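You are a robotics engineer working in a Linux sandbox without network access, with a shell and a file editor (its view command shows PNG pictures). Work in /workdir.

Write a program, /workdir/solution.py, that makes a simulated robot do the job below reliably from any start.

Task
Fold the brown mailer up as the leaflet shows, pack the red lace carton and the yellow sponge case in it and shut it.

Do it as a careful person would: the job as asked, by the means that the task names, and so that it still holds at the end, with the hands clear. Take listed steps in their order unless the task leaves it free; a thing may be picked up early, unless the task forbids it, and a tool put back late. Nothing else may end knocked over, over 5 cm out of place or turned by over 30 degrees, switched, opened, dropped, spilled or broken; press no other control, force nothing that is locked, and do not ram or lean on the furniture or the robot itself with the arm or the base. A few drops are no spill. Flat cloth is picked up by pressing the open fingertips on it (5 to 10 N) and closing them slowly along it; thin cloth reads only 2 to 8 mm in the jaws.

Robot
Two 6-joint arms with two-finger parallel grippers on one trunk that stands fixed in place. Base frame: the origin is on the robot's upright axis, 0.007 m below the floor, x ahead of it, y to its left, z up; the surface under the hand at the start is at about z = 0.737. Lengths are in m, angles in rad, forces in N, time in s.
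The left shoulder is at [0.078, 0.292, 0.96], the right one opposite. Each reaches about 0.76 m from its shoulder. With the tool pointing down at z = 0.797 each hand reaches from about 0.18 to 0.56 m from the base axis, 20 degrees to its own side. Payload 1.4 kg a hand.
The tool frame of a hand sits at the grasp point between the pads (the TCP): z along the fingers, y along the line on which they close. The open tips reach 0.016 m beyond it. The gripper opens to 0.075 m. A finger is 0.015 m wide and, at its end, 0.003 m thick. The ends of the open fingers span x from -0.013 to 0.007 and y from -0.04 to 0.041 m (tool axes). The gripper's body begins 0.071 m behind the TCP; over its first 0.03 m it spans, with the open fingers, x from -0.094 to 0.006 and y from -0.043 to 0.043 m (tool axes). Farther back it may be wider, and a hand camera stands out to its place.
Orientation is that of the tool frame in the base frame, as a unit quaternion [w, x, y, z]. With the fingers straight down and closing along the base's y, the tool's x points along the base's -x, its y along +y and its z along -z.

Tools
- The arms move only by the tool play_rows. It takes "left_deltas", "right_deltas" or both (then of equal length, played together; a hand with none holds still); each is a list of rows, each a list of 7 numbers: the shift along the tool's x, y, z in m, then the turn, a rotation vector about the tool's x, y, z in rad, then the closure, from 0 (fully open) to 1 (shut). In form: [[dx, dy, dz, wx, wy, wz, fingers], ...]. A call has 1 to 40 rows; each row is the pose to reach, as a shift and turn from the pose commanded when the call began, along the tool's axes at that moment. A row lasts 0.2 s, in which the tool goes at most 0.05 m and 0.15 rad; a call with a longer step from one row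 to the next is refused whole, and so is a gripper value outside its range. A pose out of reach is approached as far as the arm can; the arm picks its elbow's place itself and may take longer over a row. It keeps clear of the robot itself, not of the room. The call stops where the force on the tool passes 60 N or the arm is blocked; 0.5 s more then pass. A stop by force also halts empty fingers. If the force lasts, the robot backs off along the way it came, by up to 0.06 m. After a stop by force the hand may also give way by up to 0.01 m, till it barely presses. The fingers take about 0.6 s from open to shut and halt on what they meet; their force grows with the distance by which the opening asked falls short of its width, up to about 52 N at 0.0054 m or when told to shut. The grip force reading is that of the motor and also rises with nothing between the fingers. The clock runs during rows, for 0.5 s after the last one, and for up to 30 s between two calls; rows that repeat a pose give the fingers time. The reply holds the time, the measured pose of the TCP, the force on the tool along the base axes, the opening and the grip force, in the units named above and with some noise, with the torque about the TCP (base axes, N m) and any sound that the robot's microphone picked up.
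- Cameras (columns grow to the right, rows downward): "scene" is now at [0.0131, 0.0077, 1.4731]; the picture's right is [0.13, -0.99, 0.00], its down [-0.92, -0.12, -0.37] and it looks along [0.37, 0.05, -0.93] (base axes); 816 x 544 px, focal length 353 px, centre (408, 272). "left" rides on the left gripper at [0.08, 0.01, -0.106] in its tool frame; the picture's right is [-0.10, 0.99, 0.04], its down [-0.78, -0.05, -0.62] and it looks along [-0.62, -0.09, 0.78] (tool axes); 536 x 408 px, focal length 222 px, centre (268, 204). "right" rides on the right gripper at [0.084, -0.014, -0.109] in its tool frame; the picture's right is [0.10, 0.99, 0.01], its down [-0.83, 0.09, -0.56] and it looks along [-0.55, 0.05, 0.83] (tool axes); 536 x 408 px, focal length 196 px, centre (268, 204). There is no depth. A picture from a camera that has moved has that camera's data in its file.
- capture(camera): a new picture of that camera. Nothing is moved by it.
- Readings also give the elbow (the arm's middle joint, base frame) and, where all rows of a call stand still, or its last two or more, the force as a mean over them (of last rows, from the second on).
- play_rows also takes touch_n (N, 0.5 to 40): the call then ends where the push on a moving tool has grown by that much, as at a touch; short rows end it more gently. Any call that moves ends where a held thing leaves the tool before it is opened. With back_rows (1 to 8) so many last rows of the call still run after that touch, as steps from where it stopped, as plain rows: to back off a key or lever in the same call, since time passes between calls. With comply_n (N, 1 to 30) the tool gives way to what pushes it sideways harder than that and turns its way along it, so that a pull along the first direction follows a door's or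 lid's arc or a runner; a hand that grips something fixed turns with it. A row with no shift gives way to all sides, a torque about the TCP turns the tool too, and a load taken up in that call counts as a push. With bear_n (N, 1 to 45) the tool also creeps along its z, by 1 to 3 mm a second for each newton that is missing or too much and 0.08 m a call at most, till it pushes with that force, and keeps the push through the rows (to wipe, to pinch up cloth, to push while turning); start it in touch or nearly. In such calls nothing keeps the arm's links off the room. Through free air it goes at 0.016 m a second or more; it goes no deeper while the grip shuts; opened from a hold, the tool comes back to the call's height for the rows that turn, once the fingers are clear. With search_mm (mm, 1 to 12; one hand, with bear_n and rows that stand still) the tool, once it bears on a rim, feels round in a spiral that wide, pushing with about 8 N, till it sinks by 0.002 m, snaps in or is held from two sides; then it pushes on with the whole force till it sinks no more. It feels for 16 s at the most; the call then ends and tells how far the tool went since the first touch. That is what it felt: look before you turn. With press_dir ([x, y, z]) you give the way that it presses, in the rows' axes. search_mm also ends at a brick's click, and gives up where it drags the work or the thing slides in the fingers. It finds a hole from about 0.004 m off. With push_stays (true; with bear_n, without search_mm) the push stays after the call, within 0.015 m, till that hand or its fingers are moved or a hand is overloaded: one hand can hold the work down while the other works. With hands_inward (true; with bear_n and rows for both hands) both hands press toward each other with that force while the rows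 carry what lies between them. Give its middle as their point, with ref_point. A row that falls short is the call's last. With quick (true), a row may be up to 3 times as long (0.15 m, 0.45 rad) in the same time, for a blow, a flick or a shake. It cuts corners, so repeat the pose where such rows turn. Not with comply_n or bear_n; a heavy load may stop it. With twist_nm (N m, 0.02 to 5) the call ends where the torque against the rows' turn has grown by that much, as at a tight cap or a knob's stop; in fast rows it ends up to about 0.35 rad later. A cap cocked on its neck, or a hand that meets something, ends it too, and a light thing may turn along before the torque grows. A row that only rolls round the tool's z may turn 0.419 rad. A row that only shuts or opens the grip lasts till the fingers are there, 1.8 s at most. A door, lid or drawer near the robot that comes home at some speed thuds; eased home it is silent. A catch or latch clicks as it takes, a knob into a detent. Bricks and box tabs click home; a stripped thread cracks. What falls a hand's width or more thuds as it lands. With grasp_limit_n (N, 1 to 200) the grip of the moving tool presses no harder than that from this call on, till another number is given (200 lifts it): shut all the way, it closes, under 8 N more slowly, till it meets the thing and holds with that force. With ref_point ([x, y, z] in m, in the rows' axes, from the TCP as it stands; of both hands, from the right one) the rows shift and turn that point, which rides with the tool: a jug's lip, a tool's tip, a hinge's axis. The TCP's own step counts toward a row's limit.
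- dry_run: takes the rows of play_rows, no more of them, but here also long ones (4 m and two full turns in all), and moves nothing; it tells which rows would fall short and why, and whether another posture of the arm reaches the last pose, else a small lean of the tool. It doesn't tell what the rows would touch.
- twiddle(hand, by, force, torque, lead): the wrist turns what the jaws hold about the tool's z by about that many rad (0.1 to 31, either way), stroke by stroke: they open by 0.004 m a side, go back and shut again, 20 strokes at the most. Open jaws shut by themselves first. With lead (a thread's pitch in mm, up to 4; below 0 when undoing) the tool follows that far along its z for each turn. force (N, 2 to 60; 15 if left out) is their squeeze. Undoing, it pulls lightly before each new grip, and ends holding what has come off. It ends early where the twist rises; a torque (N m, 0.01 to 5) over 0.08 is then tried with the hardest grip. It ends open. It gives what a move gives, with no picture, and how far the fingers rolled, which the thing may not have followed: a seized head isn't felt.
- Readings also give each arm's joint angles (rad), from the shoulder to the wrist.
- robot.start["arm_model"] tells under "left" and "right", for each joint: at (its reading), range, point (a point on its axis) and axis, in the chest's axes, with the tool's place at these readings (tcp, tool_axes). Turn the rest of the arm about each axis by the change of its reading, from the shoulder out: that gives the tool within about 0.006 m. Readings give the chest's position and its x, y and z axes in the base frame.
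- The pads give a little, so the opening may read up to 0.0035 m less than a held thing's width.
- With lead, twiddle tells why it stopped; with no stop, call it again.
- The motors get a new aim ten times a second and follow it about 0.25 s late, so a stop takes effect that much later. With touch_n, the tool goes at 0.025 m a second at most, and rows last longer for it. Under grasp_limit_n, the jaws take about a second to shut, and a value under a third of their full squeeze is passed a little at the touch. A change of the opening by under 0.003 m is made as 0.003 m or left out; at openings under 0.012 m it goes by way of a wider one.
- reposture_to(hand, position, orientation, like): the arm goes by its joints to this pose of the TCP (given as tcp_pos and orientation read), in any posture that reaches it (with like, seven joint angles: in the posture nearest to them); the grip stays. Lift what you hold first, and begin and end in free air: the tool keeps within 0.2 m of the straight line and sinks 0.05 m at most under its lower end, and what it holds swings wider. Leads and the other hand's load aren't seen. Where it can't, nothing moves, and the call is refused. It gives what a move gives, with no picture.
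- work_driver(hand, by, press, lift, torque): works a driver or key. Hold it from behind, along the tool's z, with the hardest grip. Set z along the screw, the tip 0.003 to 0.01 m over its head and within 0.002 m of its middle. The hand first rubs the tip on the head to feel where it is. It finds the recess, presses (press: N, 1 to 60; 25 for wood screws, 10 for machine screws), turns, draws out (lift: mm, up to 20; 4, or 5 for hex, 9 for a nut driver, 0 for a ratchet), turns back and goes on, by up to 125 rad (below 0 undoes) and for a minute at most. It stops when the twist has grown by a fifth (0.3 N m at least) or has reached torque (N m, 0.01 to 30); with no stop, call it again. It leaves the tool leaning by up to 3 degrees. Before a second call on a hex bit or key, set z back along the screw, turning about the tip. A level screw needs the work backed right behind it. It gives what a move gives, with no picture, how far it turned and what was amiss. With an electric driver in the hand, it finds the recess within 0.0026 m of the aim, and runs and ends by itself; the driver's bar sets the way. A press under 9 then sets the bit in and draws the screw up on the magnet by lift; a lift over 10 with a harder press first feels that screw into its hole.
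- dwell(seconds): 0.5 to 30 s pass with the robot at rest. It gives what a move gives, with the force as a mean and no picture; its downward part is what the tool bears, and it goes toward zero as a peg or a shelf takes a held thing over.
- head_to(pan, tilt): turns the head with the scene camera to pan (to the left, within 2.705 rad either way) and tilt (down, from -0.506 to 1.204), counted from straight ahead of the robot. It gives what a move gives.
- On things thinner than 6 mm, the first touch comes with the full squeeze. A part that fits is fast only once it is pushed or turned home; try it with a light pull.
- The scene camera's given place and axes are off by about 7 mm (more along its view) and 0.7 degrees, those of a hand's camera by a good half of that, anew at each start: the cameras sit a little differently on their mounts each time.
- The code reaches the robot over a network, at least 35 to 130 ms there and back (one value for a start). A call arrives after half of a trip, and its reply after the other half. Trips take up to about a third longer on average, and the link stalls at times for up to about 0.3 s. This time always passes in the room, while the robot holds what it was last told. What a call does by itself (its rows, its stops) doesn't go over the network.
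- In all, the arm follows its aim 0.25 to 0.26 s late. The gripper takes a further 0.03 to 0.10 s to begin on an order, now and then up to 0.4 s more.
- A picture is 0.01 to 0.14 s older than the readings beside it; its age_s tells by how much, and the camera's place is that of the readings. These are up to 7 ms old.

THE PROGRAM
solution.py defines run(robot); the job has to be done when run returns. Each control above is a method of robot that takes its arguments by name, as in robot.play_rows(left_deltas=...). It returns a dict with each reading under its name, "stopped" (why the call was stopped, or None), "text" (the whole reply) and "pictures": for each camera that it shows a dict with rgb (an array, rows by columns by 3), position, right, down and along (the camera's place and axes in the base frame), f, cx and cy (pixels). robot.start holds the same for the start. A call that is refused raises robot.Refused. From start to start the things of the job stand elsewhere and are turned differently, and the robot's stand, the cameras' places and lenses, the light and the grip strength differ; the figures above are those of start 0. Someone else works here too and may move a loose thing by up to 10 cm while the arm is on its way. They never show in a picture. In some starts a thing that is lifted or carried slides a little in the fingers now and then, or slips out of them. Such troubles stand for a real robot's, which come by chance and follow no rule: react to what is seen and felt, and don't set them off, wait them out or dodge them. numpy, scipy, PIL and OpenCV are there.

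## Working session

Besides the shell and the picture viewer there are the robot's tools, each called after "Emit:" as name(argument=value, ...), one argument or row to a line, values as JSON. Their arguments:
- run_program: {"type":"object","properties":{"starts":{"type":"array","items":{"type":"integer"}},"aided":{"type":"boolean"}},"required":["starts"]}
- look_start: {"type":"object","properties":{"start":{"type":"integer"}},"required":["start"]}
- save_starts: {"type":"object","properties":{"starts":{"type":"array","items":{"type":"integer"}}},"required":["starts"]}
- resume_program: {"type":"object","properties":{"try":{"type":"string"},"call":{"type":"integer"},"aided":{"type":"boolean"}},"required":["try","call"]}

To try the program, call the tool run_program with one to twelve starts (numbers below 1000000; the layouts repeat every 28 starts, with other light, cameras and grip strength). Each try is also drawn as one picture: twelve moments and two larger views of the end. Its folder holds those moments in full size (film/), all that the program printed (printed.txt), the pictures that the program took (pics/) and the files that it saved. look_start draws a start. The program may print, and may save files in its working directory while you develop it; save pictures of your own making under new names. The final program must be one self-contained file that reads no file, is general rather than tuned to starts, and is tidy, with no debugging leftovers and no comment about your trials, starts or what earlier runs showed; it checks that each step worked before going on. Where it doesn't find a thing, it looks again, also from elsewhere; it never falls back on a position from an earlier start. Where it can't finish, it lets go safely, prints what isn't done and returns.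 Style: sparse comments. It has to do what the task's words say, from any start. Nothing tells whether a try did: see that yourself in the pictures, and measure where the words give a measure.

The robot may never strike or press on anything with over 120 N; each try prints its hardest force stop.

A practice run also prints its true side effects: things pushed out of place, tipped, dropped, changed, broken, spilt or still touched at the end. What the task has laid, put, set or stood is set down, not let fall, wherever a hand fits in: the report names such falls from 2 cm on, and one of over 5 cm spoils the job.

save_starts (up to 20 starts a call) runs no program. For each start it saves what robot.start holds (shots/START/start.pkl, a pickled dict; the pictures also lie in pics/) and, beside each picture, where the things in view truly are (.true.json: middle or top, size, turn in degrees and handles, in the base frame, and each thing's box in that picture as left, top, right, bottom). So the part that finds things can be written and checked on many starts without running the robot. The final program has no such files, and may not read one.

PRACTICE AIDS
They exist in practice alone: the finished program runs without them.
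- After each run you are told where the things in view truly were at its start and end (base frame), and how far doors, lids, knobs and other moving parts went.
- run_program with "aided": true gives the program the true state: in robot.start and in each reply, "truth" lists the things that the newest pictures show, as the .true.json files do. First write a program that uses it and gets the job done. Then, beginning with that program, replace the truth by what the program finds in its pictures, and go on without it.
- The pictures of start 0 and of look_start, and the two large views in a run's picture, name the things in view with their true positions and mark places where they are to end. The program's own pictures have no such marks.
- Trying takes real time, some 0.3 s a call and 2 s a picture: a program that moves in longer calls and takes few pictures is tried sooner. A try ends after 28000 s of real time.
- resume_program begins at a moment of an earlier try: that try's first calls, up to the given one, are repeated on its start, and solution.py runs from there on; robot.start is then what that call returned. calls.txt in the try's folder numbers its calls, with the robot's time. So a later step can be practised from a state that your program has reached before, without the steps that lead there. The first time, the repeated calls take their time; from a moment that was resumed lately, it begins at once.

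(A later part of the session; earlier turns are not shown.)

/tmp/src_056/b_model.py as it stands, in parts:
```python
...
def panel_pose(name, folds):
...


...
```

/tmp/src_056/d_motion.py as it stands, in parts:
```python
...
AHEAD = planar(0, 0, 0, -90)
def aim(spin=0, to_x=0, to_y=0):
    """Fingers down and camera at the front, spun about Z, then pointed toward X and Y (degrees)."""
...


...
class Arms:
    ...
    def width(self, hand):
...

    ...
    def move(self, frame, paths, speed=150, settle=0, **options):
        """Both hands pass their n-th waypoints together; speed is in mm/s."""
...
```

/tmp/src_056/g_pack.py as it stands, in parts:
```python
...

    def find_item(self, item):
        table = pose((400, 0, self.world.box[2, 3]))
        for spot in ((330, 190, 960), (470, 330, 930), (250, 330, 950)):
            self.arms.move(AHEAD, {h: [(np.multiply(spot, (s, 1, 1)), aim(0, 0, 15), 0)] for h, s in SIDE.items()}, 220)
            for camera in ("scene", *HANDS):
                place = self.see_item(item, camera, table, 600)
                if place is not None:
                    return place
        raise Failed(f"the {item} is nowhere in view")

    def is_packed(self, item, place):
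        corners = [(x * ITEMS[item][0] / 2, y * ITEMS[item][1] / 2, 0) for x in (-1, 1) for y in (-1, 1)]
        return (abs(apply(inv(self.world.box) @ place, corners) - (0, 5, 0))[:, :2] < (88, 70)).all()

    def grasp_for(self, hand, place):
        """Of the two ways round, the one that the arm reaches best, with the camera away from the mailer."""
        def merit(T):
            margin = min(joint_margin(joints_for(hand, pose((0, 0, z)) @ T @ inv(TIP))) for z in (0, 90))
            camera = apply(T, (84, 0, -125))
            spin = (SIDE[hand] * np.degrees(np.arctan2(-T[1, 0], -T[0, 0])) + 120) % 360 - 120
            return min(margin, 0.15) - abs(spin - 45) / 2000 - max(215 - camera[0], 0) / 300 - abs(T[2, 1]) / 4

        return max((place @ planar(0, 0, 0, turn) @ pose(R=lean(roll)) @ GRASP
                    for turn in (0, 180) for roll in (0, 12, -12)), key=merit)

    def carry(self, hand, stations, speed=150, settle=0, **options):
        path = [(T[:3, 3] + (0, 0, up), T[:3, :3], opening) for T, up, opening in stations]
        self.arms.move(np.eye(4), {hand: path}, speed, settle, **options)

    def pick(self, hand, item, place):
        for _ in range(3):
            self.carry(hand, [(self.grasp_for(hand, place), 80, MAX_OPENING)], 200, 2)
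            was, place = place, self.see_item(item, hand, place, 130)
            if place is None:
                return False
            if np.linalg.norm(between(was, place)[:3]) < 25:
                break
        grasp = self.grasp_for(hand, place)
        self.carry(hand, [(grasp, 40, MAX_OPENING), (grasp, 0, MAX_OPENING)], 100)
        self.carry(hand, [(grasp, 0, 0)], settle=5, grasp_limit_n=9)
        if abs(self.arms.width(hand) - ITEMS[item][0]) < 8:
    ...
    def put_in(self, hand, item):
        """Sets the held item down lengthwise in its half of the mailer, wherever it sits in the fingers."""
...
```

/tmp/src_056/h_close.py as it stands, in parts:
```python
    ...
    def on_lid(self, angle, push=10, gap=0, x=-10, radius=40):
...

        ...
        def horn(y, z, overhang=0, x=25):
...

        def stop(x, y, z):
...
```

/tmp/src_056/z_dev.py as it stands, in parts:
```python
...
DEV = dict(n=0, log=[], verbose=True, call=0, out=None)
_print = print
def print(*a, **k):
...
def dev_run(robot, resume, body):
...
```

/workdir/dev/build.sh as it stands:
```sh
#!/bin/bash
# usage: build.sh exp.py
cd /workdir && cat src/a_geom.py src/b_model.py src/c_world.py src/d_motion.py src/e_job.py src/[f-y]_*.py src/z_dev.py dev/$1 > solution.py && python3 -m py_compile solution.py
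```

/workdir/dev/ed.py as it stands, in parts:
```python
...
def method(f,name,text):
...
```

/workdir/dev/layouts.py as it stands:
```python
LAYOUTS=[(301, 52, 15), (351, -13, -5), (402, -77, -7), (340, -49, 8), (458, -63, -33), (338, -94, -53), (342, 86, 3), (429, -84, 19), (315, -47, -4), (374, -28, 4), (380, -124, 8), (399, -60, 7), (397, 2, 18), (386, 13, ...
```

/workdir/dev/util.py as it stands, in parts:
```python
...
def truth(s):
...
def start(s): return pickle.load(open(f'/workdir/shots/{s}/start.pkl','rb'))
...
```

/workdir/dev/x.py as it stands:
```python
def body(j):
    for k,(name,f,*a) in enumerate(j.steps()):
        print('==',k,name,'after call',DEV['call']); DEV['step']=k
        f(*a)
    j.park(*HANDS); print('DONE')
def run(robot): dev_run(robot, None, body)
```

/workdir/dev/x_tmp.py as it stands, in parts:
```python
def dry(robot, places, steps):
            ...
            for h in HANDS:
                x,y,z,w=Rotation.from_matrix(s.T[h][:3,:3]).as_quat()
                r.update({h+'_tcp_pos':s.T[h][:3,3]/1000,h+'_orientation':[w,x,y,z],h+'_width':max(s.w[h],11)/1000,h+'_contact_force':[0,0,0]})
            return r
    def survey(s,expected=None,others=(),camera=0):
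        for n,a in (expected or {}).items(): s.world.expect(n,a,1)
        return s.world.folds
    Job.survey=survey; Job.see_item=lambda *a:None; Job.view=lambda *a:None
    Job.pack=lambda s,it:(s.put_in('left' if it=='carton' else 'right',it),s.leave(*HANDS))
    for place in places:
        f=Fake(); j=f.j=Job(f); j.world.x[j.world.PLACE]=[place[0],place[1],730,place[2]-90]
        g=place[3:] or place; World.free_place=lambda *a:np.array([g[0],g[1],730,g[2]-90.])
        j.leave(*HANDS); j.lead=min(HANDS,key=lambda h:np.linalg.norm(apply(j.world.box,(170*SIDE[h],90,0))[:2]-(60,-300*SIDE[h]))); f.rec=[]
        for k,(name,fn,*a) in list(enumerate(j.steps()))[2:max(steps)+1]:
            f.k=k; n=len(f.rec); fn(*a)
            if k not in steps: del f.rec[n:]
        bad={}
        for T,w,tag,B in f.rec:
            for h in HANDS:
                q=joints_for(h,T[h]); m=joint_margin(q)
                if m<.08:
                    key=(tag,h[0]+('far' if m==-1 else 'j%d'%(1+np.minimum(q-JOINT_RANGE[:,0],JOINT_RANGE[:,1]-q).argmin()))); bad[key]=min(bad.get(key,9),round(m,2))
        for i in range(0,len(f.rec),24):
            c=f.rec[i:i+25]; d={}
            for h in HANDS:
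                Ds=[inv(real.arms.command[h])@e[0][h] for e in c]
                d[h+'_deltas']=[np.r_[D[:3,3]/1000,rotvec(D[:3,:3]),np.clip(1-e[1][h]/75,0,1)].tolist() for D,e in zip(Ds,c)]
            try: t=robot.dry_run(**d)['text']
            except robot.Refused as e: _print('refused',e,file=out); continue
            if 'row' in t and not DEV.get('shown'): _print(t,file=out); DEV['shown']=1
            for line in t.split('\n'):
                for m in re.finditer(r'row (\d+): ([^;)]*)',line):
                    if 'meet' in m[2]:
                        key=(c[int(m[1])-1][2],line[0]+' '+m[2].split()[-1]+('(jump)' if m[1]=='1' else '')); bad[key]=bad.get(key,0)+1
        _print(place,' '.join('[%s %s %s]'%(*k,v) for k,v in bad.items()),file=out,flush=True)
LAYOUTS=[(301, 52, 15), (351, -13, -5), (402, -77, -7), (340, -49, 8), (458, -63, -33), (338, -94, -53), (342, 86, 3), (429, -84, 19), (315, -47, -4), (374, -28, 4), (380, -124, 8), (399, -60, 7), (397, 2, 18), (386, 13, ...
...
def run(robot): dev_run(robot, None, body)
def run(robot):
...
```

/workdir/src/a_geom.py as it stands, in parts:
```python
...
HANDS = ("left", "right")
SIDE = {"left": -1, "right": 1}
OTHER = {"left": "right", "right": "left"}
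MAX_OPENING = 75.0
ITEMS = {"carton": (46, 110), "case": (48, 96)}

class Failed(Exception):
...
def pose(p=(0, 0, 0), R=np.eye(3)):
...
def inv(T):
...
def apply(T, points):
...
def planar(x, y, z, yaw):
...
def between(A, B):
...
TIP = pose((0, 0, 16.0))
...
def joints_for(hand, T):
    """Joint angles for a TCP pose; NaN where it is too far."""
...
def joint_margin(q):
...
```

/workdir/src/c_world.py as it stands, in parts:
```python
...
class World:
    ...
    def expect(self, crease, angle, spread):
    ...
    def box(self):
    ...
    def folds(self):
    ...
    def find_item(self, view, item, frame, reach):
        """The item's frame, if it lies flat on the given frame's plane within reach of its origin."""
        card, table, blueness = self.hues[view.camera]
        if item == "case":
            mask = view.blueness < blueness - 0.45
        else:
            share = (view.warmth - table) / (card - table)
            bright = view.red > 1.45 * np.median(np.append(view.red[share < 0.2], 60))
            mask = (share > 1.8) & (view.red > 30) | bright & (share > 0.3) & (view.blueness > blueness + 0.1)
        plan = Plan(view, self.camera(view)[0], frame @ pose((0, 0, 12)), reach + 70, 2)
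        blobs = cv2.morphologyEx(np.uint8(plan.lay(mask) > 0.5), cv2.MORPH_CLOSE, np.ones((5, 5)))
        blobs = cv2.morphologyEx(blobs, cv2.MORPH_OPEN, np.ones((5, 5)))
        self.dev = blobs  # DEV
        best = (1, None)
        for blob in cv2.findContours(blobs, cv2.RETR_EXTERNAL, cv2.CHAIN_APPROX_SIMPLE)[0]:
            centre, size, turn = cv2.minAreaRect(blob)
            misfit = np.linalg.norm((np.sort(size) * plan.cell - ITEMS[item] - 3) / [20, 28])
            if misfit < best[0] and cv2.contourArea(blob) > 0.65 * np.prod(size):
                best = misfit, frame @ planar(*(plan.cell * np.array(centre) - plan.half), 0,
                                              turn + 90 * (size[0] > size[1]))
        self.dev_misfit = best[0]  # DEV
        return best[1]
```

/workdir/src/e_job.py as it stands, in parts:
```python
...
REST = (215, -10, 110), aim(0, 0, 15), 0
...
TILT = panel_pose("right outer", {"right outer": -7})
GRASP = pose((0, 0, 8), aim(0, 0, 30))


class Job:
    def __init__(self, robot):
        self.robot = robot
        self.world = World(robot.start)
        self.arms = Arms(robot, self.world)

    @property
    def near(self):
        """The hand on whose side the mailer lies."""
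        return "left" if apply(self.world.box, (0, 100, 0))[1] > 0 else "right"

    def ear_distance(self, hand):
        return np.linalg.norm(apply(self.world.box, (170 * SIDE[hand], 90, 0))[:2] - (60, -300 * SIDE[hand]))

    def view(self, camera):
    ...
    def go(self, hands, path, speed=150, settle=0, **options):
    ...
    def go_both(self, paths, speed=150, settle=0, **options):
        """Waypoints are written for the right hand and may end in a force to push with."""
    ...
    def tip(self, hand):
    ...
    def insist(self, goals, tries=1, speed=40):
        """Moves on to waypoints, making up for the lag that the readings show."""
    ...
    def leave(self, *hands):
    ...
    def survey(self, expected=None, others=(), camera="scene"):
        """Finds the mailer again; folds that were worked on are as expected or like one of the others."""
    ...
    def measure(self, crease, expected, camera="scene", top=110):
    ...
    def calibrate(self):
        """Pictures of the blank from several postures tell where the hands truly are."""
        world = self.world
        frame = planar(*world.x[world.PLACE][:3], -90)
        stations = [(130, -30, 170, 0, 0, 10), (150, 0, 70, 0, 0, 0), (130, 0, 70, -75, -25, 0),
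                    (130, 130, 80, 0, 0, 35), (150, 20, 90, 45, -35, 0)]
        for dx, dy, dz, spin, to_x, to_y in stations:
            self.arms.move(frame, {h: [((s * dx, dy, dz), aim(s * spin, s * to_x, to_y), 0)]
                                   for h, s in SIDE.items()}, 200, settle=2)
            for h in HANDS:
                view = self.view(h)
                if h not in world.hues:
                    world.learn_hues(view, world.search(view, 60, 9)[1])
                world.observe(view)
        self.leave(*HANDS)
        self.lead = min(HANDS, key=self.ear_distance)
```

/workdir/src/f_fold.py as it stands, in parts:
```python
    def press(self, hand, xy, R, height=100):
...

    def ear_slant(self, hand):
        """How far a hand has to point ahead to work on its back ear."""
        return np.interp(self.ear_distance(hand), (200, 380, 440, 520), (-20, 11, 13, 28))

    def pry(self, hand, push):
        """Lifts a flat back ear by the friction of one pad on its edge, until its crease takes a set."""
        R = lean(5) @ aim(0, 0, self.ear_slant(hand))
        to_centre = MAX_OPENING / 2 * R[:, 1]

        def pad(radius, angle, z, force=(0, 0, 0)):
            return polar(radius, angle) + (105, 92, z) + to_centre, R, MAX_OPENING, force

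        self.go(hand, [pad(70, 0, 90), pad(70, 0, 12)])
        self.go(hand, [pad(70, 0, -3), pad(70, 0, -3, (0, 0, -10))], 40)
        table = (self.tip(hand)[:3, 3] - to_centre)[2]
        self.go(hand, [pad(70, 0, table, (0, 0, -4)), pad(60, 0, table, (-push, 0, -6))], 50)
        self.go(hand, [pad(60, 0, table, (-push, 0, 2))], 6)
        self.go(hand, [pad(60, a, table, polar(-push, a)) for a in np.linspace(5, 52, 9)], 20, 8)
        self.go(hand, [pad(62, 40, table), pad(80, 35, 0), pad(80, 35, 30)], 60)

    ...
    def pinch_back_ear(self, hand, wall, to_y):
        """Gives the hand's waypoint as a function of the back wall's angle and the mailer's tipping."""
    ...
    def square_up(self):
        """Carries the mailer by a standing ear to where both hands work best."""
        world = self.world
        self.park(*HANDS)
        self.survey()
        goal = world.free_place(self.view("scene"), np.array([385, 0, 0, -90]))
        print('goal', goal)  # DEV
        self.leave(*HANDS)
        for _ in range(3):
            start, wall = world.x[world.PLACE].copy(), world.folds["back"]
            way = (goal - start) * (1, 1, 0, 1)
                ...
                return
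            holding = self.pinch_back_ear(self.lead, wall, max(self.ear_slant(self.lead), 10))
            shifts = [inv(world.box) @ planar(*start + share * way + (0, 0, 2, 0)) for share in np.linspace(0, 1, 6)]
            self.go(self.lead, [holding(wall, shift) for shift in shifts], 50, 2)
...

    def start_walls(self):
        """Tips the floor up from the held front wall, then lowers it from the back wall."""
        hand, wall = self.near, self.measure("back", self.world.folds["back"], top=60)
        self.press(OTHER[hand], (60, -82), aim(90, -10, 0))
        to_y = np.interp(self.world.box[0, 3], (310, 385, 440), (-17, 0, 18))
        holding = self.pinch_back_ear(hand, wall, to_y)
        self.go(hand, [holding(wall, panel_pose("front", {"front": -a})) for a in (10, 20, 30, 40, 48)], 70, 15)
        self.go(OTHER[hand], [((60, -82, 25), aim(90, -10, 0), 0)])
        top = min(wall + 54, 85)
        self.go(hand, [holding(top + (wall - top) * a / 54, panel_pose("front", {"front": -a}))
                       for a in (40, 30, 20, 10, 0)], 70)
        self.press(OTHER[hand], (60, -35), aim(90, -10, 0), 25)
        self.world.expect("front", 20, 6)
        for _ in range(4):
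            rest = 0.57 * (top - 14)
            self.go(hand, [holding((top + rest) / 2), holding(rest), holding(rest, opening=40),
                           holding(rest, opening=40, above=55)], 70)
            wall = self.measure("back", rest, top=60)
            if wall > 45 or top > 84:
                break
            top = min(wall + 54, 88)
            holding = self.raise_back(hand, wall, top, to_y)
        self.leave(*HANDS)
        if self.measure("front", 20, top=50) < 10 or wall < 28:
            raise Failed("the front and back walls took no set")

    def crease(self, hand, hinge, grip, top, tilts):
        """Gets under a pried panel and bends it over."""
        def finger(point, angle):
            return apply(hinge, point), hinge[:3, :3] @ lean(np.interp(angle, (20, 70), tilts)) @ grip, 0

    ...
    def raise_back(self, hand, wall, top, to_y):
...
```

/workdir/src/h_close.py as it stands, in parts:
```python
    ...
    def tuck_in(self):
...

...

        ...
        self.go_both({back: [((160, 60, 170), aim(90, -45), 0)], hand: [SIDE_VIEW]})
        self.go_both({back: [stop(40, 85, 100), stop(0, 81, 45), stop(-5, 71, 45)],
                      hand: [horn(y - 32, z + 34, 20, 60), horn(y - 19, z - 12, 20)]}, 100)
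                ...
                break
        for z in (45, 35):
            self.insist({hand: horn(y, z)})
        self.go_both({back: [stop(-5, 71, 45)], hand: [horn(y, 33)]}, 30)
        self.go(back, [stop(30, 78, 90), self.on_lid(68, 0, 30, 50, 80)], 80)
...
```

```bash
cd /workdir && python3 - <<'E'
import sys; sys.path.insert(0,'dev'); from ed import *
method('e','ear_distance','')
method('f','ear_slant','')
sub('e','''

class Job:''','''

def ear_distance(hand, box):
    return np.linalg.norm(apply(box, (170 * SIDE[hand], 90, 0))[:2] - (60, -300 * SIDE[hand]))


def ear_slant(hand, box):
    """How far a hand has to point ahead to work on its back ear."""
    return np.interp(ear_distance(hand, box), (200, 380, 430, 520), (-20, 11, 14, 30))


class Job:''')
sub('e','key=self.ear_distance)','key=lambda h: ear_distance(h, world.box))')
sub('e','GRASP = pose((0, 0, 8), aim(0, 0, 30))\n','')
sub('f','self.ear_slant(hand)','ear_slant(hand, self.world.box)',2)
sub('f','''            holding = self.pinch_back_ear(self.lead, wall, max(self.ear_slant(self.lead), 10))
''','''            slant = max(ear_slant(self.lead, planar(*place)) for place in (start, goal))
            holding = self.pinch_back_ear(self.lead, wall, slant + 5 - wall / 5)
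''')
method('f','start_walls','''
    def start_walls(self):
        """Tips the floor up from the held front wall, then lowers it from the back wall."""
        def tipped(angle):
            return panel_pose("front", {"front": -angle})

        hand, wall = self.near, self.measure("back", self.world.folds["back"], top=60)
        R = aim(90, -25)
        self.press(OTHER[hand], (70, -82), R)
        to_y = np.interp(self.world.box[0, 3], (310, 385, 420), (-20, 0, 12))
        holding = self.pinch_back_ear(hand, wall, to_y)
        self.go(hand, [holding(wall, tipped(a)) for a in np.linspace(9, 54, 6)], 70, 25)
        self.go(OTHER[hand], [((70, -82, 35), R, 0)])
        top = min(wall + 54, 85)
        self.go(hand, [holding(top + (wall - top) * a / 54, tipped(a)) for a in np.linspace(45, 0, 6)], 70)
        self.press(OTHER[hand], (80, -40), R, 35)
        self.world.expect("front", 24, 6)
        for _ in range(4):
            rest = 0.57 * (top - 14)
            self.go(hand, [holding((top + rest) / 2), holding(rest), holding(rest, opening=40),
                           holding(rest, opening=40, above=55)], 70)
            wall = self.measure("back", rest, top=60)
            if wall > 45 or top > 84:
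                break
            top = min(wall + 54, 88)
            holding = self.raise_back(hand, wall, top, to_y)
        self.leave(*HANDS)
        if wall < 28:
            raise Failed("the back wall took no set")
''')
sub('h','stop(-5, 71, 45)','stop(-5, 70, 45)',4)
sub('h','''        self.go_both({back: [stop(-5, 70, 45)], hand: [horn(y, 33)]}, 30)
        self.go(back, [stop(30, 78, 90), self.on_lid(68, 0, 30, 50, 80)], 80)
        self.go(back, [self.on_lid(a, 6, 0, 50, 80) for a in (68, 74)], 30)
        self.go(hand, [horn(y - 2, 45, -3), horn(y - 5, 57, -3), horn(y - 10, 70, -3), horn(-85, 90)], 30)
''','''        self.world.x[self.world.PLACE[:2]] = apply(self.world.box, (0, 7, 0))[:2]
        self.go_both({back: [stop(-5, 72, 45)], hand: [horn(y - 2, 34, -8)]}, 30)
        self.go(back, [stop(30, 78, 90), self.on_lid(68, 0, 30, 50, 80)], 80)
        self.go(back, [self.on_lid(a, 3, 0, 50, 80) for a in (68, 74)], 30)
        self.go(hand, [horn(y - 4, 52, -8), horn(y - 9, 72, -8), horn(-85, 90)], 25)
''')
sub('h','''        for z in (45, 35):
            self.insist({hand: horn(y, z)})
''','''        for z, overhang in ((45, -2), (35, -5)):
            self.insist({hand: horn(y - overhang / 2, z, overhang)})
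''')
sub('c','/ [20, 28])','/ [35, 28])')
open('src/g_pack.py','w').write('''
    def find_item(self, item):
        table = pose((400, 0, self.world.box[2, 3]))
        for spot in ((330, 190, 960), (470, 330, 930), (250, 330, 950)):
            self.arms.move(AHEAD, {h: [(np.multiply(spot, (s, 1, 1)), aim(0, 0, 15), 0)] for h, s in SIDE.items()}, 220)
            for camera in ("scene", *HANDS):
                place = self.world.find_item(self.view(camera), item, table, 600)
                if place is not None:
                    return place
        raise Failed(f"the {item} is nowhere in view")

    def is_packed(self, item, place):
        corners = [(x * ITEMS[item][0] / 2, y * ITEMS[item][1] / 2, 0) for x in (-1, 1) for y in (-1, 1)]
        return (abs(apply(inv(self.world.box) @ place, corners) - (0, 10, 0))[:, :2] < (88, 72)).all()

    def carry(self, hand, stations, speed=150, settle=0, **options):
        path = [(T[:3, 3] + (0, 0, up), T[:3, :3], opening) for T, up, opening in stations]
        self.arms.move(np.eye(4), {hand: path}, speed, settle, **options)

    def pick(self, hand, item, place):
        """Gives the slant of the fingers on the lifted item, or None if they missed it."""
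        for _ in range(3):
            self.carry(hand, [(best_grasp(hand, place)[1], 80, MAX_OPENING)], 200, 2)
            was, place = place, self.world.find_item(self.view(hand), item, place, 130)
            if place is None:
                return None
            if np.linalg.norm(between(was, place)[:3]) < 25:
                break
        slant, grasp = best_grasp(hand, place)
        self.carry(hand, [(grasp, 40, MAX_OPENING), (grasp, 0, MAX_OPENING)], 100)
        self.carry(hand, [(grasp, 0, 0)], settle=5, grasp_limit_n=9)
        if min(abs(self.arms.width(hand) - side) for side in ITEMS[item]) < 7:
            self.carry(hand, [(grasp, 15, 0)], 100)
            return slant
        self.carry(hand, [(grasp, 0, MAX_OPENING), (grasp, 80, MAX_OPENING)])
        return None

    def set_down(self, hand, path, R):
        """Carries the held item along the path, as long as it stays in the fingers, and lets go at the end."""
        for p in path:
            if self.arms.width(hand) < 10:
                return
            self.go(hand, [(p, R, 0)], 120 if p[2] > 15 else 40)
        opening = self.arms.width(hand) + 13
        self.go(hand, [(p, R, opening)], settle=2)
        self.go(hand, [(np.add(p, (0, -15, 90)), R, opening)], 100)

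    def pack(self, item):
        for _ in range(7):
            place = self.find_item(item)
            self.survey()
            print('item', item, (inv(self.world.box) @ place)[:2, 3])  # DEV
            if self.is_packed(item, place):
                return
            hand = "right" if (inv(self.world.box) @ place)[0, 3] > 0 else "left"
            slant = self.pick(hand, item, place)
            x, y, _ = self.tip(hand)[:3, 3]
            if slant == PACKING_SLANT:
                back = 66 - ITEMS[item][1] / 2
                over = [(x, y, 85)] if x < 200 else [(190, -10, 25), (160, -10, 85)]
                self.set_down(hand, over + [(40, 0, 85), (40, 5, 55), (40, 5, 18), (40, back, 15), (40, back, 9)],
                              aim(0, 0, slant))
            elif slant is not None:
                self.set_down(hand, [(250, 0, 25), (250, 0, 7)], aim(0, 0, slant))
            self.leave(*HANDS)
            self.go(hand, [REST], grasp_limit_n=200)
        raise Failed(f"the {item} could not be put in")
''')
sub('a','ITEMS = {"carton": (46, 110), "case": (48, 96)}','ITEMS = {"carton": (46, 110, 18), "case": (48, 96, 18)}')
sub('e','''

class Job:''','''

def best_grasp(hand, place):
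    """The slant and fingertip pose with which an arm best reaches an item, clear of the robot's stand."""
    def merit(option):
        slant, T = option
        margin = min(joint_margin(joints_for(hand, pose((0, 0, z)) @ T @ inv(TIP))) for z in (0, 85))
        room = apply(T, [(84, 0, -125), (-70, 0, -100)])[:, 0].min() - 205
        spin = (SIDE[hand] * np.degrees(np.arctan2(T[0, 1], -T[1, 1])) + 300) % 360 - 120
        return min(margin, room / 150 + 0.15, 0.15) - abs(spin - 45) / 5000 - abs(slant - PACKING_SLANT) / 600

    return max(((slant, place @ planar(0, 0, 8, turn) @ pose(R=aim(0, 0, slant)))
                for turn in (0, 180) for slant in (PACKING_SLANT, 45, 10, -10, -30)), key=merit)


class Job:''')
sub('e','TILT = ','PACKING_SLANT = 30\nTILT = ')
E
python3 - <<'E'
import sys; sys.path.insert(0,'/workdir/dev'); import os; os.system('/workdir/dev/build.sh x.py')
from geo import *
for s in range(28):
    T=util.truth(s); o='%2d'%s
    for n in ('red lace carton','yellow sponge case'):
        if n not in T: o+=' '*50; continue
        c=np.array(T[n]['centre'])*1000; h='left' if c[1]>0 else 'right'; P=planar(c[0],c[1],c[2]-9,T[n]['yaw']+90)
        sl,G=best_grasp(h,P); m=min(joint_margin(joints_for(h,pose((0,0,z))@G@inv(TIP))) for z in (0,85))
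        o+=' | %4.0f %4.0f slant %3d spin %4.0f m%.2f cam%.0f'%(c[0],c[1],sl,(SIDE[h]*np.degrees(np.arctan2(G[0,1],-G[1,1]))+300)%360-120,m,apply(G,(84,0,-125))[0])
    print(o)
print(SIDE['right']*np.degrees(np.arctan2((AHEAD@pose(R=aim(30)))[0,1],-(AHEAD@pose(R=aim(30)))[1,1]))+300)
E
```

```text
 0 |  296  432 slant -10 spin  -14 m0.54 cam237 |  341 -282 slant  30 spin   -7 m0.37 cam207
 1 |  405  379 slant  30 spin  -86 m0.66 cam396 |  340 -344 slant  30 spin   24 m0.44 cam216
 2 |  331  293 slant  30 spin  -80 m0.43 cam308 |  400 -414 slant  30 spin   68 m0.39 cam349
 3 |  350  299 slant  30 spin   67 m0.66 cam297 |  362 -417 slant  30 spin  -63 m0.65 cam301
 4 |  506  242 slant  30 spin   46 m1.06 cam412 |  483 -385 slant  30 spin  -80 m0.74 cam460
 5 |  392  267 slant  30 spin  -66 m0.68 cam337 |  331 -421 slant  30 spin   40 m0.67 cam227
 6 |  283  425 slant -10 spin   29 m0.70 cam230 |  356 -250 slant  30 spin   -2 m0.44 cam221
 7 |  473  277 slant  30 spin   74 m0.73 cam436 |  464 -451 slant  30 spin  -96 m0.64 cam478
 8 |  389  291 slant  30 spin   83 m0.47 cam373 |  299 -406 slant -10 spin   11 m0.64 cam239
 9 |  346  283 slant  30 spin  -51 m0.57 cam261 |  363 -463 slant  30 spin  -19 m0.63 cam235
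10 |  434  281 slant  30 spin   71 m0.77 cam390 |  319 -490 slant  30 spin   62 m0.14 cam256
11 |  331  341 slant  30 spin  -77 m0.61 cam301 |  519 -398 slant  30 spin   25 m1.05 cam396
12 |  347  332 slant  30 spin   83 m0.29 cam331 |  350 -339 slant  30 spin  -41 m0.47 cam248
13 |  410  410 slant  30 spin   15 m0.79 cam279 |  406 -316 slant  30 spin  -24 m0.66 cam282
14 |  373  314 slant  30 spin  -60 m0.70 cam305 |  387 -413 slant  30 spin  -34 m0.64 cam275
15 |  372  286 slant  30 spin   80 m0.54 cam349 |  391 -431 slant  30 spin  -21 m0.67 cam265
16 |  346  310 slant  30 spin  -36 m0.45 cam237 |  463 -389 slant  30 spin   48 m0.91 cam373
17 |  543  359 slant  30 spin   51 m0.75 cam458 |  342 -357 slant  30 spin  -29 m0.40 cam224
18 |  387  351 slant  30 spin  -27 m0.59 cam266 |  389 -376 slant  30 spin   29 m0.71 cam271
19 |  337  441 slant  30 spin -102 m0.59 cam365 |  445 -331 slant  30 spin  -75 m0.73 cam410
20 |  453  365 slant  30 spin  -85 m0.63 cam441 |  417 -395 slant  30 spin   54 m0.75 cam338
21 |  452  403 slant  30 spin    5 m0.92 cam317 |  421 -311 slant  30 spin   46 m0.84 cam327
22 |  370  448 slant  30 spin  -97 m0.68 cam386 |  367 -324 slant  30 spin  -42 m0.56 cam266
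23 |  484  329 slant  30 spin   45 m0.99 cam388 |  439 -432 slant  30 spin   62 m0.51 cam376
24 |  358  349 slant  30 spin  -42 m0.51 cam257 |  409 -373 slant  30 spin   83 m0.22 cam393
25 |  396  353 slant  30 spin  -77 m0.75 cam366 |  340 -440 slant  30 spin   33 m0.71 cam227
26 |  343  351 slant  30 spin   39 m0.53 cam238 |  404 -387 slant  30 spin  -86 m0.68 cam395
27 |  299  344 slant  10 spin  -35 m0.58 cam213 |  403 -311 slant  30 spin   57 m0.84 cam329
150.0
```

```bash
cd /workdir && python3 - <<'E'
import sys; sys.path.insert(0,'dev'); from ed import *
sub('e','def best_grasp(hand, place):','def best_grasp(hand, place, box):')
sub('e','''clear of the robot's stand."""''','''clear of the stand and the mailer."""''')
sub('e','''        room = apply(T, [(84, 0, -125), (-70, 0, -100)])[:, 0].min() - 205
''','''        bulk = apply(T, [(84, 0, -125), (-70, 0, -100)])
        room = bulk[:, 0].min() - 205
        if abs((inv(box) @ T)[0, 3]) > 110:
            room = min(room, abs(apply(inv(box), bulk)[:, 0]).min() - 175)
''')
sub('g','best_grasp(hand, place)','best_grasp(hand, place, self.world.box)',2)
s=open('dev/x_dry.py').read()
s=s.replace("Ds=[inv(real.arms.command[h])@e[0][h] for e in c]","Ds=[inv(real.arms.command[h])@pose((0,SIDE[h]*shift,0))@e[0][h] for e in c]")
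s=s.replace("    for place in places:\n","    for shift,*place in places:\n").replace("_print(place,","_print(shift,place,")
s=s.replace("Job.pack=lambda s,it:(s.put_in('left' if it=='carton' else 'right',it),s.leave(*HANDS))","Job.pack=lambda s,it:(s.set_down('left' if it=='carton' else 'right',[(190,-10,25),(40,0,85),(40,10,9)],aim(0,0,30)),s.leave(*HANDS))")
open('dev/x_dry.py','w').write(s)
E
cat > dev/both.sh <<'E'
#!/bin/bash
# both.sh "places" "steps": dry run on layout 13, the job elsewhere
cd /workdir; (cat dev/x_dry.py dev/layouts.py dev/x.py; echo "def run(robot):
    if [t['centre'] for t in robot.start['truth'] if t['name']=='brown mailer'][0][:2]!=[0.386,0.013]: return dev_run(robot,None,body)
    dry(robot,$1,$2)") > dev/x_tmp.py; dev/build.sh x_tmp.py
E
chmod +x dev/both.sh; dev/both.sh "[(d,385,y,0) for y in (0,-50) for d in (5,10,15,22)]+[(0,301,52,0,385,0,0),(0,310,-47,0,370,0,0),(0,345,0,0,360,0,0),(0,370,0,0),(0,417,0,0),(0,425,-75,-5),(0,442,-106,26,417,0,0),(0,429,-84,19,400,0,0),(0,338,-94,-53,353,-60,0)]" "range(2,17)"
```

```text
(no output)
```

Emit:
run_program(
  starts=[13,4,8,5,24],
  aided=true,
)

```text
start 13: the program ran to its end; ended at 46 s after 438 calls; force stops 0; side effects: none; picture: runs/061_start13/film.png
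truly, at the start (base frame, m): brown mailer middle [0.386, 0.013, 0.733], turned -95.0 degrees; red lace carton middle [0.41, 0.41, 0.741], turned 165.0 degrees; brown mailer inside top [0.39, 0.013, 0.735], turned -95.0 degrees; yellow sponge case middle [0.406, -0.316, 0.741], turned -24.0 degrees; brown mailer right front ear middle [0.278, -0.113, 0.733], turned to -0.0 degrees (shut 90.0, open 0.0); brown mailer left wall top middle [0.402, 0.187, 0.733], turned to 0.0 degrees (shut 90.0, open 0.0); brown mailer left outer wall middle [0.399, 0.152, 0.733], turned to 0.0 degrees (shut 90.0, open 0.0); brown mailer left front ear middle [0.302, 0.156, 0.733], turned to -0.0 degrees (shut 90.0, open 0.0); brown mailer right outer wall middle [0.374, -0.126, 0.733], turned to 0.0 degrees (shut 90.0, open 0.0); brown mailer left inner wall middle [0.405, 0.221, 0.733], turned to 0.0 degrees (shut 90.0, open 0.0); brown mailer right wall top middle [0.371, -0.161, 0.733], turned to 0.0 degrees (shut 90.0, open 0.0); brown mailer right inner wall middle [0.368, -0.195, 0.733], turned to 0.0 degrees (shut 90.0, open 0.0); brown mailer front wall middle [0.289, 0.022, 0.733], turned to 0.0 degrees (shut 90.0, open 0.0); brown mailer left back ear middle [0.495, 0.139, 0.733], turned to 0.0 degrees (shut 90.0, open 0.0); brown mailer right back ear middle [0.471, -0.13, 0.733], turned to 0.0 degrees (shut 90.0, open 0.0); brown mailer back wall middle [0.484, 0.004, 0.733], turned to -0.0 degrees (shut 90.0, open 0.0)
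truly, at the end (base frame, m): brown mailer middle [0.386, 0.013, 0.733], turned -95.0 degrees; red lace carton middle [0.41, 0.41, 0.741], turned 165.0 degrees; brown mailer inside top [0.39, 0.013, 0.735], turned -95.0 degrees; yellow sponge case middle [0.406, -0.316, 0.741], turned -24.0 degrees; brown mailer left wall top middle [0.402, 0.187, 0.733], turned to 0.0 degrees (shut 90.0, open 0.0); brown mailer right inner wall middle [0.368, -0.195, 0.733], turned to 0.0 degrees (shut 90.0, open 0.0); brown mailer left inner wall middle [0.405, 0.221, 0.733], turned to 0.0 degrees (shut 90.0, open 0.0); brown mailer right wall top middle [0.371, -0.161, 0.733], turned to 0.0 degrees (shut 90.0, open 0.0); brown mailer left outer wall middle [0.399, 0.152, 0.733], turned to 0.0 degrees (shut 90.0, open 0.0); brown mailer right outer wall middle [0.374, -0.126, 0.733], turned to 0.0 degrees (shut 90.0, open 0.0); brown mailer left front ear middle [0.302, 0.156, 0.733], turned to -0.0 degrees (shut 90.0, open 0.0); brown mailer right back ear middle [0.471, -0.13, 0.733], turned to 0.0 degrees (shut 90.0, open 0.0); brown mailer right front ear middle [0.278, -0.113, 0.733], turned to -0.0 degrees (shut 90.0, open 0.0); brown mailer left back ear middle [0.495, 0.139, 0.733], turned to 0.0 degrees (shut 90.0, open 0.0); brown mailer front wall middle [0.289, 0.022, 0.733], turned to 0.0 degrees (shut 90.0, open 0.0); brown mailer right lid wing middle [0.571, -0.125, 0.733], turned to 0.0 degrees (shut 90.0, open 0.0)
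truly, parts that move: brown mailer right front ear turns from 90 (shut) to 0 (open) degrees: -0 at the start, -0 to -0 on the way, -0 at the end; brown mailer left wall top turns from 90 (shut) to 0 (open) degrees: 0 at the start, 0 to 0 on the way, 0 at the end; brown mailer left outer wall turns from 90 (shut) to 0 (open) degrees: 0 at the start, 0 to 0 on the way, 0 at the end; brown mailer left front ear turns from 90 (shut) to 0 (open) degrees: -0 at the start, -0 to -0 on the way, -0 at the end; brown mailer right outer wall turns from 90 (shut) to 0 (open) degrees: 0 at the start, 0 to 0 on the way, 0 at the end; brown mailer left inner wall turns from 90 (shut) to 0 (open) degrees: 0 at the start, 0 to 0 on the way, 0 at the end; brown mailer right wall top turns from 90 (shut) to 0 (open) degrees: 0 at the start, 0 to 0 on the way, 0 at the end; brown mailer right inner wall turns from 90 (shut) to 0 (open) degrees: 0 at the start, 0 to 0 on the way, 0 at the end

start 4: the program ran to its end; ended at 230 s after 106 calls; force stops 0; side effects: none; picture: runs/061_start4/film.png
truly, at the start (base frame, m): brown mailer middle [0.458, -0.063, 0.737], turned -123.0 degrees; red lace carton middle [0.506, 0.242, 0.744], turned 134.0 degrees; brown mailer inside top [0.461, -0.065, 0.738], turned -123.0 degrees; yellow sponge case middle [0.483, -0.385, 0.744], turned 100.0 degrees; brown mailer right inner wall middle [0.344, -0.239, 0.737], turned to 0.0 degrees (shut 90.0, open 0.0); brown mailer right wall top middle [0.362, -0.21, 0.737], turned to 0.0 degrees (shut 90.0, open 0.0); brown mailer right outer wall middle [0.381, -0.18, 0.737], turned to 0.0 degrees (shut 90.0, open 0.0); brown mailer right back ear middle [0.465, -0.229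, 0.737], turned to 0.0 degrees (shut 90.0, open 0.0)
truly, at the end (base frame, m): brown mailer middle [0.411, -0.016, 0.737], turned -109.0 degrees; red lace carton middle [0.514, 0.248, 0.744], turned 144.0 degrees; brown mailer inside top [0.415, -0.017, 0.738], turned -109.0 degrees; yellow sponge case middle [0.483, -0.385, 0.744], turned 100.0 degrees; brown mailer left front ear middle [0.366, 0.142, 0.749], turned to 1.0 degrees (shut 90.0, open 0.0); brown mailer right inner wall middle [0.343, -0.214, 0.737], turned to -0.0 degrees (shut 90.0, open 0.0); brown mailer right wall top middle [0.354, -0.181, 0.737], turned to -0.0 degrees (shut 90.0, open 0.0); brown mailer right back ear middle [0.444, -0.142, 0.779], turned to 84.0 degrees (shut 90.0, open 0.0); brown mailer right outer wall middle [0.365, -0.148, 0.737], turned to 0.0 degrees (shut 90.0, open 0.0); brown mailer left inner wall middle [0.48, 0.182, 0.737], turned to 0.0 degrees (shut 90.0, open 0.0); brown mailer left wall top middle [0.468, 0.149, 0.737], turned to 0.0 degrees (shut 90.0, open 0.0); brown mailer left outer wall middle [0.457, 0.116, 0.737], turned to -0.0 degrees (shut 90.0, open 0.0); brown mailer right lid wing middle [0.532, -0.185, 0.816], turned to 0.0 degrees (shut 90.0, open 0.0); brown mailer right front ear middle [0.278, -0.113, 0.749], turned to -0.4 degrees (shut 90.0, open 0.0); brown mailer left back ear middle [0.514, 0.061, 0.779], turned to 86.2 degrees (shut 90.0, open 0.0); brown mailer front wall middle [0.321, 0.015, 0.749], turned to 23.0 degrees (shut 90.0, open 0.0)
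truly, parts that move: brown mailer right inner wall turns from 90 (shut) to 0 (open) degrees: 0 at the start, 0 to 0 on the way, -0 at the end; brown mailer right wall top turns from 90 (shut) to 0 (open) degrees: 0 at the start, 0 to 0 on the way, -0 at the end; brown mailer right outer wall turns from 90 (shut) to 0 (open) degrees: 0 at the start, 0 to 0.1 on the way, 0 at the end; brown mailer right back ear turns from 90 (shut) to 0 (open) degrees: 0 at the start, 0 to 145.3 on the way, 84 at the end; brown mailer right front ear turns from 90 (shut) to 0 (open) degrees: -0 at the start, -0.4 to -0 on the way, -0.4 at the end; brown mailer right lid wing turns from 90 (shut) to 0 (open) degrees: 0 at the start, 0 to 0 on the way, 0 at the end; brown mailer left front ear turns from 90 (shut) to 0 (open) degrees: -0 at the start, -0 to 1.3 on the way, 1 at the end; brown mailer back wall turns from 90 (shut) to 0 (open) degrees: -0 at the start, -0.4 to 86 on the way, 37.7 at the end

start 8: the program ran to its end; ended at 375 s after 181 calls; force stops 0; side effects: none; picture: runs/061_start8/film.png
truly, at the start (base frame, m): brown mailer middle [0.315, -0.047, 0.725], turned -94.0 degrees; red lace carton middle [0.389, 0.291, 0.733], turned -83.0 degrees; brown mailer inside top [0.319, -0.047, 0.727], turned -94.0 degrees; yellow sponge case middle [0.299, -0.406, 0.733], turned 11.0 degrees; brown mailer left outer wall middle [0.326, 0.093, 0.725], turned to 0.0 degrees (shut 90.0, open 0.0); brown mailer left wall top middle [0.329, 0.128, 0.725], turned to 0.0 degrees (shut 90.0, open 0.0); brown mailer left inner wall middle [0.331, 0.162, 0.725], turned to 0.0 degrees (shut 90.0, open 0.0); brown mailer left front ear middle [0.229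, 0.095, 0.725], turned to -0.0 degrees (shut 90.0, open 0.0); brown mailer left back ear middle [0.422, 0.081, 0.725], turned to 0.0 degrees (shut 90.0, open 0.0); brown mailer right outer wall middle [0.305, -0.186, 0.725], turned to 0.0 degrees (shut 90.0, open 0.0); brown mailer right wall top middle [0.302, -0.221, 0.725], turned to 0.0 degrees (shut 90.0, open 0.0); brown mailer front wall middle [0.218, -0.039, 0.725], turned to 0.0 degrees (shut 90.0, open 0.0); brown mailer right front ear middle [0.209, -0.174, 0.725], turned to -0.0 degrees (shut 90.0, open 0.0); brown mailer back wall middle [0.413, -0.054, 0.725], turned to -0.0 degrees (shut 90.0, open 0.0); brown mailer right inner wall middle [0.3, -0.255, 0.725], turned to 0.0 degrees (shut 90.0, open 0.0); brown mailer right back ear middle [0.402, -0.188, 0.725], turned to 0.0 degrees (shut 90.0, open 0.0)
truly, at the end (base frame, m): brown mailer middle [0.384, -0.036, 0.725], turned -91.0 degrees; red lace carton middle [0.389, 0.291, 0.733], turned -83.0 degrees; brown mailer inside top [0.388, -0.036, 0.727], turned -91.0 degrees; yellow sponge case middle [0.299, -0.406, 0.733], turned 11.0 degrees; brown mailer right wall top middle [0.382, -0.141, 0.789], turned to 79.9 degrees (shut 90.0, open 0.0); brown mailer right lid wing middle [0.452, -0.157, 0.855], turned to 0.0 degrees (shut 90.0, open 0.0); brown mailer right outer wall middle [0.382, -0.144, 0.757], turned to 89.6 degrees (shut 90.0, open 0.0); brown mailer right inner wall middle [0.382, -0.137, 0.759], turned to 99.4 degrees (shut 90.0, open 0.0); brown mailer right back ear middle [0.419, -0.141, 0.756], turned to 89.6 degrees (shut 90.0, open 0.0); brown mailer left wall top middle [0.385, 0.07, 0.789], turned to 90.2 degrees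 (shut 90.0, open 0.0); brown mailer front wall middle [0.317, -0.035, 0.757], turned to 88.7 degrees (shut 90.0, open 0.0); brown mailer left lid wing middle [0.455, 0.084, 0.855], turned to 0.4 degrees (shut 90.0, open 0.0); brown mailer left outer wall middle [0.385, 0.073, 0.757], turned to 89.6 degrees (shut 90.0, open 0.0); brown mailer tuck flap middle [0.456, -0.037, 0.946], turned to 0.0 degrees (shut 90.0, open 0.0); brown mailer left inner wall middle [0.385, 0.066, 0.757], turned to 89.2 degrees (shut 90.0, open 0.0); brown mailer lid middle [0.454, -0.037, 0.853], turned to -0.2 degrees (shut 90.0, open 0.0)
truly, parts that move: brown mailer left outer wall turns from 90 (shut) to 0 (open) degrees: 0 at the start, -0.2 to 90.5 on the way, 89.6 at the end; brown mailer left wall top turns from 90 (shut) to 0 (open) degrees: 0 at the start, 0 to 92.5 on the way, 90.2 at the end; brown mailer left inner wall turns from 90 (shut) to 0 (open) degrees: 0 at the start, 0 to 112.2 on the way, 89.2 at the end; brown mailer left front ear turns from 90 (shut) to 0 (open) degrees: -0 at the start, -26.7 to 148.1 on the way, 89.6 at the end; brown mailer left back ear turns from 90 (shut) to 0 (open) degrees: 0 at the start, 0 to 150.3 on the way, 89.6 at the end; brown mailer right outer wall turns from 90 (shut) to 0 (open) degrees: 0 at the start, 0 to 90.4 on the way, 89.6 at the end; brown mailer right wall top turns from 90 (shut) to 0 (open) degrees: 0 at the start, 0 to 99.4 on the way, 79.9 at the end; brown mailer front wall turns from 90 (shut) to 0 (open) degrees: 0 at the start, 0 to 146.1 on the way, 88.7 at the end

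start 5: the program ran to its end; ended at 388 s after 179 calls; force stops 0; side effects: none; picture: runs/061_start5/film.png
truly, at the start (base frame, m): brown mailer middle [0.338, -0.094, 0.727], turned -143.0 degrees; red lace carton middle [0.392, 0.267, 0.734], turned 66.0 degrees; brown mailer inside top [0.34, -0.097, 0.728], turned -143.0 degrees; yellow sponge case middle [0.331, -0.421, 0.734], turned 40.0 degrees; brown mailer right back ear middle [0.288, -0.252, 0.727], turned to 0.0 degrees (shut 90.0, open 0.0); brown mailer front wall middle [0.279, -0.016, 0.727], turned to 0.0 degrees (shut 90.0, open 0.0); brown mailer right lid wing middle [0.36, -0.323, 0.727], turned to 0.0 degrees (shut 90.0, open 0.0); brown mailer right outer wall middle [0.226, -0.178, 0.727], turned to 0.0 degrees (shut 90.0, open 0.0); brown mailer right wall top middle [0.198, -0.199, 0.727], turned to 0.0 degrees (shut 90.0, open 0.0); brown mailer back wall middle [0.397, -0.172, 0.727], turned to -0.0 degrees (shut 90.0, open 0.0); brown mailer left front ear middle [0.387, 0.065, 0.727], turned to -0.0 degrees (shut 90.0, open 0.0); brown mailer right inner wall middle [0.171, -0.22, 0.727], turned to 0.0 degrees (shut 90.0, open 0.0); brown mailer lid middle [0.455, -0.249, 0.727], turned to 0.0 degrees (shut 90.0, open 0.0); brown mailer right front ear middle [0.172, -0.098, 0.727], turned to -0.0 degrees (shut 90.0, open 0.0); brown mailer left outer wall middle [0.449, -0.009, 0.727], turned to 0.0 degrees (shut 90.0, open 0.0); brown mailer left wall top middle [0.477, 0.012, 0.727], turned to 0.0 degrees (shut 90.0, open 0.0)
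truly, at the end (base frame, m): brown mailer middle [0.378, -0.063, 0.727], turned -89.0 degrees; red lace carton middle [0.392, 0.267, 0.734], turned 66.0 degrees; brown mailer inside top [0.382, -0.063, 0.728], turned -89.0 degrees; yellow sponge case middle [0.331, -0.421, 0.734], turned 40.0 degrees; brown mailer right wall top middle [0.379, -0.168, 0.79], turned to 91.7 degrees (shut 90.0, open 0.0); brown mailer right lid wing middle [0.449, -0.183, 0.856], turned to 0.0 degrees (shut 90.0, open 0.0); brown mailer right outer wall middle [0.379, -0.171, 0.759], turned to 89.6 degrees (shut 90.0, open 0.0); brown mailer right inner wall middle [0.379, -0.164, 0.759], turned to 87.6 degrees (shut 90.0, open 0.0); brown mailer right back ear middle [0.416, -0.167, 0.758], turned to 89.6 degrees (shut 90.0, open 0.0); brown mailer front wall middle [0.31, -0.064, 0.758], turned to 88.5 degrees (shut 90.0, open 0.0); brown mailer tuck flap middle [0.451, -0.062, 0.948], turned to 0.0 degrees (shut 90.0, open 0.0); brown mailer left wall top middle [0.377, 0.042, 0.79], turned to 83.7 degrees (shut 90.0, open 0.0); brown mailer left lid wing middle [0.446, 0.059, 0.856], turned to 0.3 degrees (shut 90.0, open 0.0); brown mailer lid middle [0.448, -0.062, 0.855], turned to -0.3 degrees (shut 90.0, open 0.0); brown mailer left outer wall middle [0.377, 0.046, 0.759], turned to 89.6 degrees (shut 90.0, open 0.0); brown mailer left inner wall middle [0.377, 0.039, 0.76], turned to 95.6 degrees (shut 90.0, open 0.0)
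truly, parts that move: brown mailer right back ear turns from 90 (shut) to 0 (open) degrees: 0 at the start, 0 to 153 on the way, 89.6 at the end; brown mailer front wall turns from 90 (shut) to 0 (open) degrees: 0 at the start, 0 to 145.7 on the way, 88.5 at the end; brown mailer right lid wing turns from 90 (shut) to 0 (open) degrees: 0 at the start, 0 to 0 on the way, 0 at the end; brown mailer right outer wall turns from 90 (shut) to 0 (open) degrees: 0 at the start, 0 to 90.4 on the way, 89.6 at the end; brown mailer right wall top turns from 90 (shut) to 0 (open) degrees: 0 at the start, 0 to 99.3 on the way, 91.7 at the end; brown mailer back wall turns from 90 (shut) to 0 (open) degrees: -0 at the start, -0 to 88.3 on the way, 88.3 at the end; brown mailer left front ear turns from 90 (shut) to 0 (open) degrees: -0 at the start, -25.5 to 148.2 on the way, 89.6 at the end; brown mailer right inner wall turns from 90 (shut) to 0 (open) degrees: 0 at the start, 0 to 111.8 on the way, 87.6 at the end

start 24: the program ran to its end; ended at 127 s after 65 calls; force stops 0; side effects: mailer front is still touched; picture: runs/061_start24/film.png
truly, at the start (base frame, m): brown mailer middle [0.313, 0.054, 0.723], turned -63.0 degrees; red lace carton middle [0.358, 0.349, 0.731], turned -138.0 degrees; brown mailer inside top [0.317, 0.056, 0.725], turned -63.0 degrees; yellow sponge case middle [0.409, -0.373, 0.731], turned 83.0 degrees; brown mailer left back ear middle [0.338, 0.219, 0.723], turned to 0.0 degrees (shut 90.0, open 0.0); brown mailer left outer wall middle [0.25, 0.179, 0.723], turned to 0.0 degrees (shut 90.0, open 0.0); brown mailer back wall middle [0.401, 0.099, 0.723], turned to -0.0 degrees (shut 90.0, open 0.0);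 brown mailer left lid wing middle [0.433, 0.251, 0.723], turned to 0.0 degrees (shut 90.0, open 0.0); brown mailer left wall top middle [0.234, 0.21, 0.723], turned to 0.0 degrees (shut 90.0, open 0.0); brown mailer left inner wall middle [0.218, 0.241, 0.723], turned to 0.0 degrees (shut 90.0, open 0.0); brown mailer lid middle [0.487, 0.143, 0.723], turned to 0.0 degrees (shut 90.0, open 0.0); brown mailer left front ear middle [0.166, 0.13, 0.723], turned to -0.0 degrees (shut 90.0, open 0.0); brown mailer front wall middle [0.226, 0.01, 0.723], turned to 0.0 degrees (shut 90.0, open 0.0); brown mailer tuck flap middle [0.569, 0.185, 0.723], turned to -0.0 degrees (shut 90.0, open 0.0); brown mailer right back ear middle [0.461, -0.021, 0.723], turned to 0.0 degrees (shut 90.0, open 0.0); brown mailer right lid wing middle [0.543, 0.037, 0.723], turned to 0.0 degrees (shut 90.0, open 0.0)
truly, at the end (base frame, m): brown mailer middle [0.344, 0.008, 0.723], turned -88.0 degrees; red lace carton middle [0.297, 0.399, 0.731], turned -139.0 degrees; brown mailer inside top [0.348, 0.008, 0.725], turned -88.0 degrees; brown mailer right front ear middle [0.253, -0.131, 0.723], turned to 0.5 degrees (shut 90.0, open 0.0); brown mailer front wall middle [0.247, 0.004, 0.723], turned to 0.0 degrees (shut 90.0, open 0.0); brown mailer right outer wall middle [0.35, -0.132, 0.723], turned to 0.0 degrees (shut 90.0, open 0.0); brown mailer left inner wall middle [0.336, 0.217, 0.723], turned to -0.0 degrees (shut 90.0, open 0.0); brown mailer right wall top middle [0.351, -0.167, 0.723], turned to 0.0 degrees (shut 90.0, open 0.0); brown mailer left wall top middle [0.337, 0.183, 0.723], turned to -0.0 degrees (shut 90.0, open 0.0); brown mailer left outer wall middle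 [0.339, 0.148, 0.723], turned to -0.0 degrees (shut 90.0, open 0.0); brown mailer right inner wall middle [0.352, -0.201, 0.723], turned to 0.0 degrees (shut 90.0, open 0.0); brown mailer left back ear middle [0.437, 0.119, 0.753], turned to 85.6 degrees (shut 90.0, open 0.0); brown mailer left front ear middle [0.242, 0.139, 0.723], turned to 0.0 degrees (shut 90.0, open 0.0); brown mailer right back ear middle [0.445, -0.096, 0.753], turned to 85.5 degrees (shut 90.0, open 0.0); brown mailer back wall middle [0.442, 0.012, 0.723], turned to -0.0 degrees (shut 90.0, open 0.0); brown mailer left lid wing middle [0.535, 0.136, 0.723], turned to 0.0 degrees (shut 90.0, open 0.0)
truly, parts that move: brown mailer left back ear turns from 90 (shut) to 0 (open) degrees: 0 at the start, 0 to 147.5 on the way, 85.6 at the end; brown mailer left outer wall turns from 90 (shut) to 0 (open) degrees: 0 at the start, 0 to 0 on the way, -0 at the end; brown mailer back wall turns from 90 (shut) to 0 (open) degrees: -0 at the start, -0.4 to -0 on the way, -0 at the end; brown mailer left lid wing turns from 90 (shut) to 0 (open) degrees: 0 at the start, 0 to 0.1 on the way, 0 at the end; brown mailer left wall top turns from 90 (shut) to 0 (open) degrees: 0 at the start, 0 to 0 on the way, -0 at the end; brown mailer left inner wall turns from 90 (shut) to 0 (open) degrees: 0 at the start, 0 to 0 on the way, -0 at the end; brown mailer lid turns from 90 (shut) to 0 (open) degrees: 0 at the start, 0 to 0.4 on the way, -0 at the end; brown mailer left front ear turns from 90 (shut) to 0 (open) degrees: -0 at the start, -0 to -0 on the way, 0 at the end
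```

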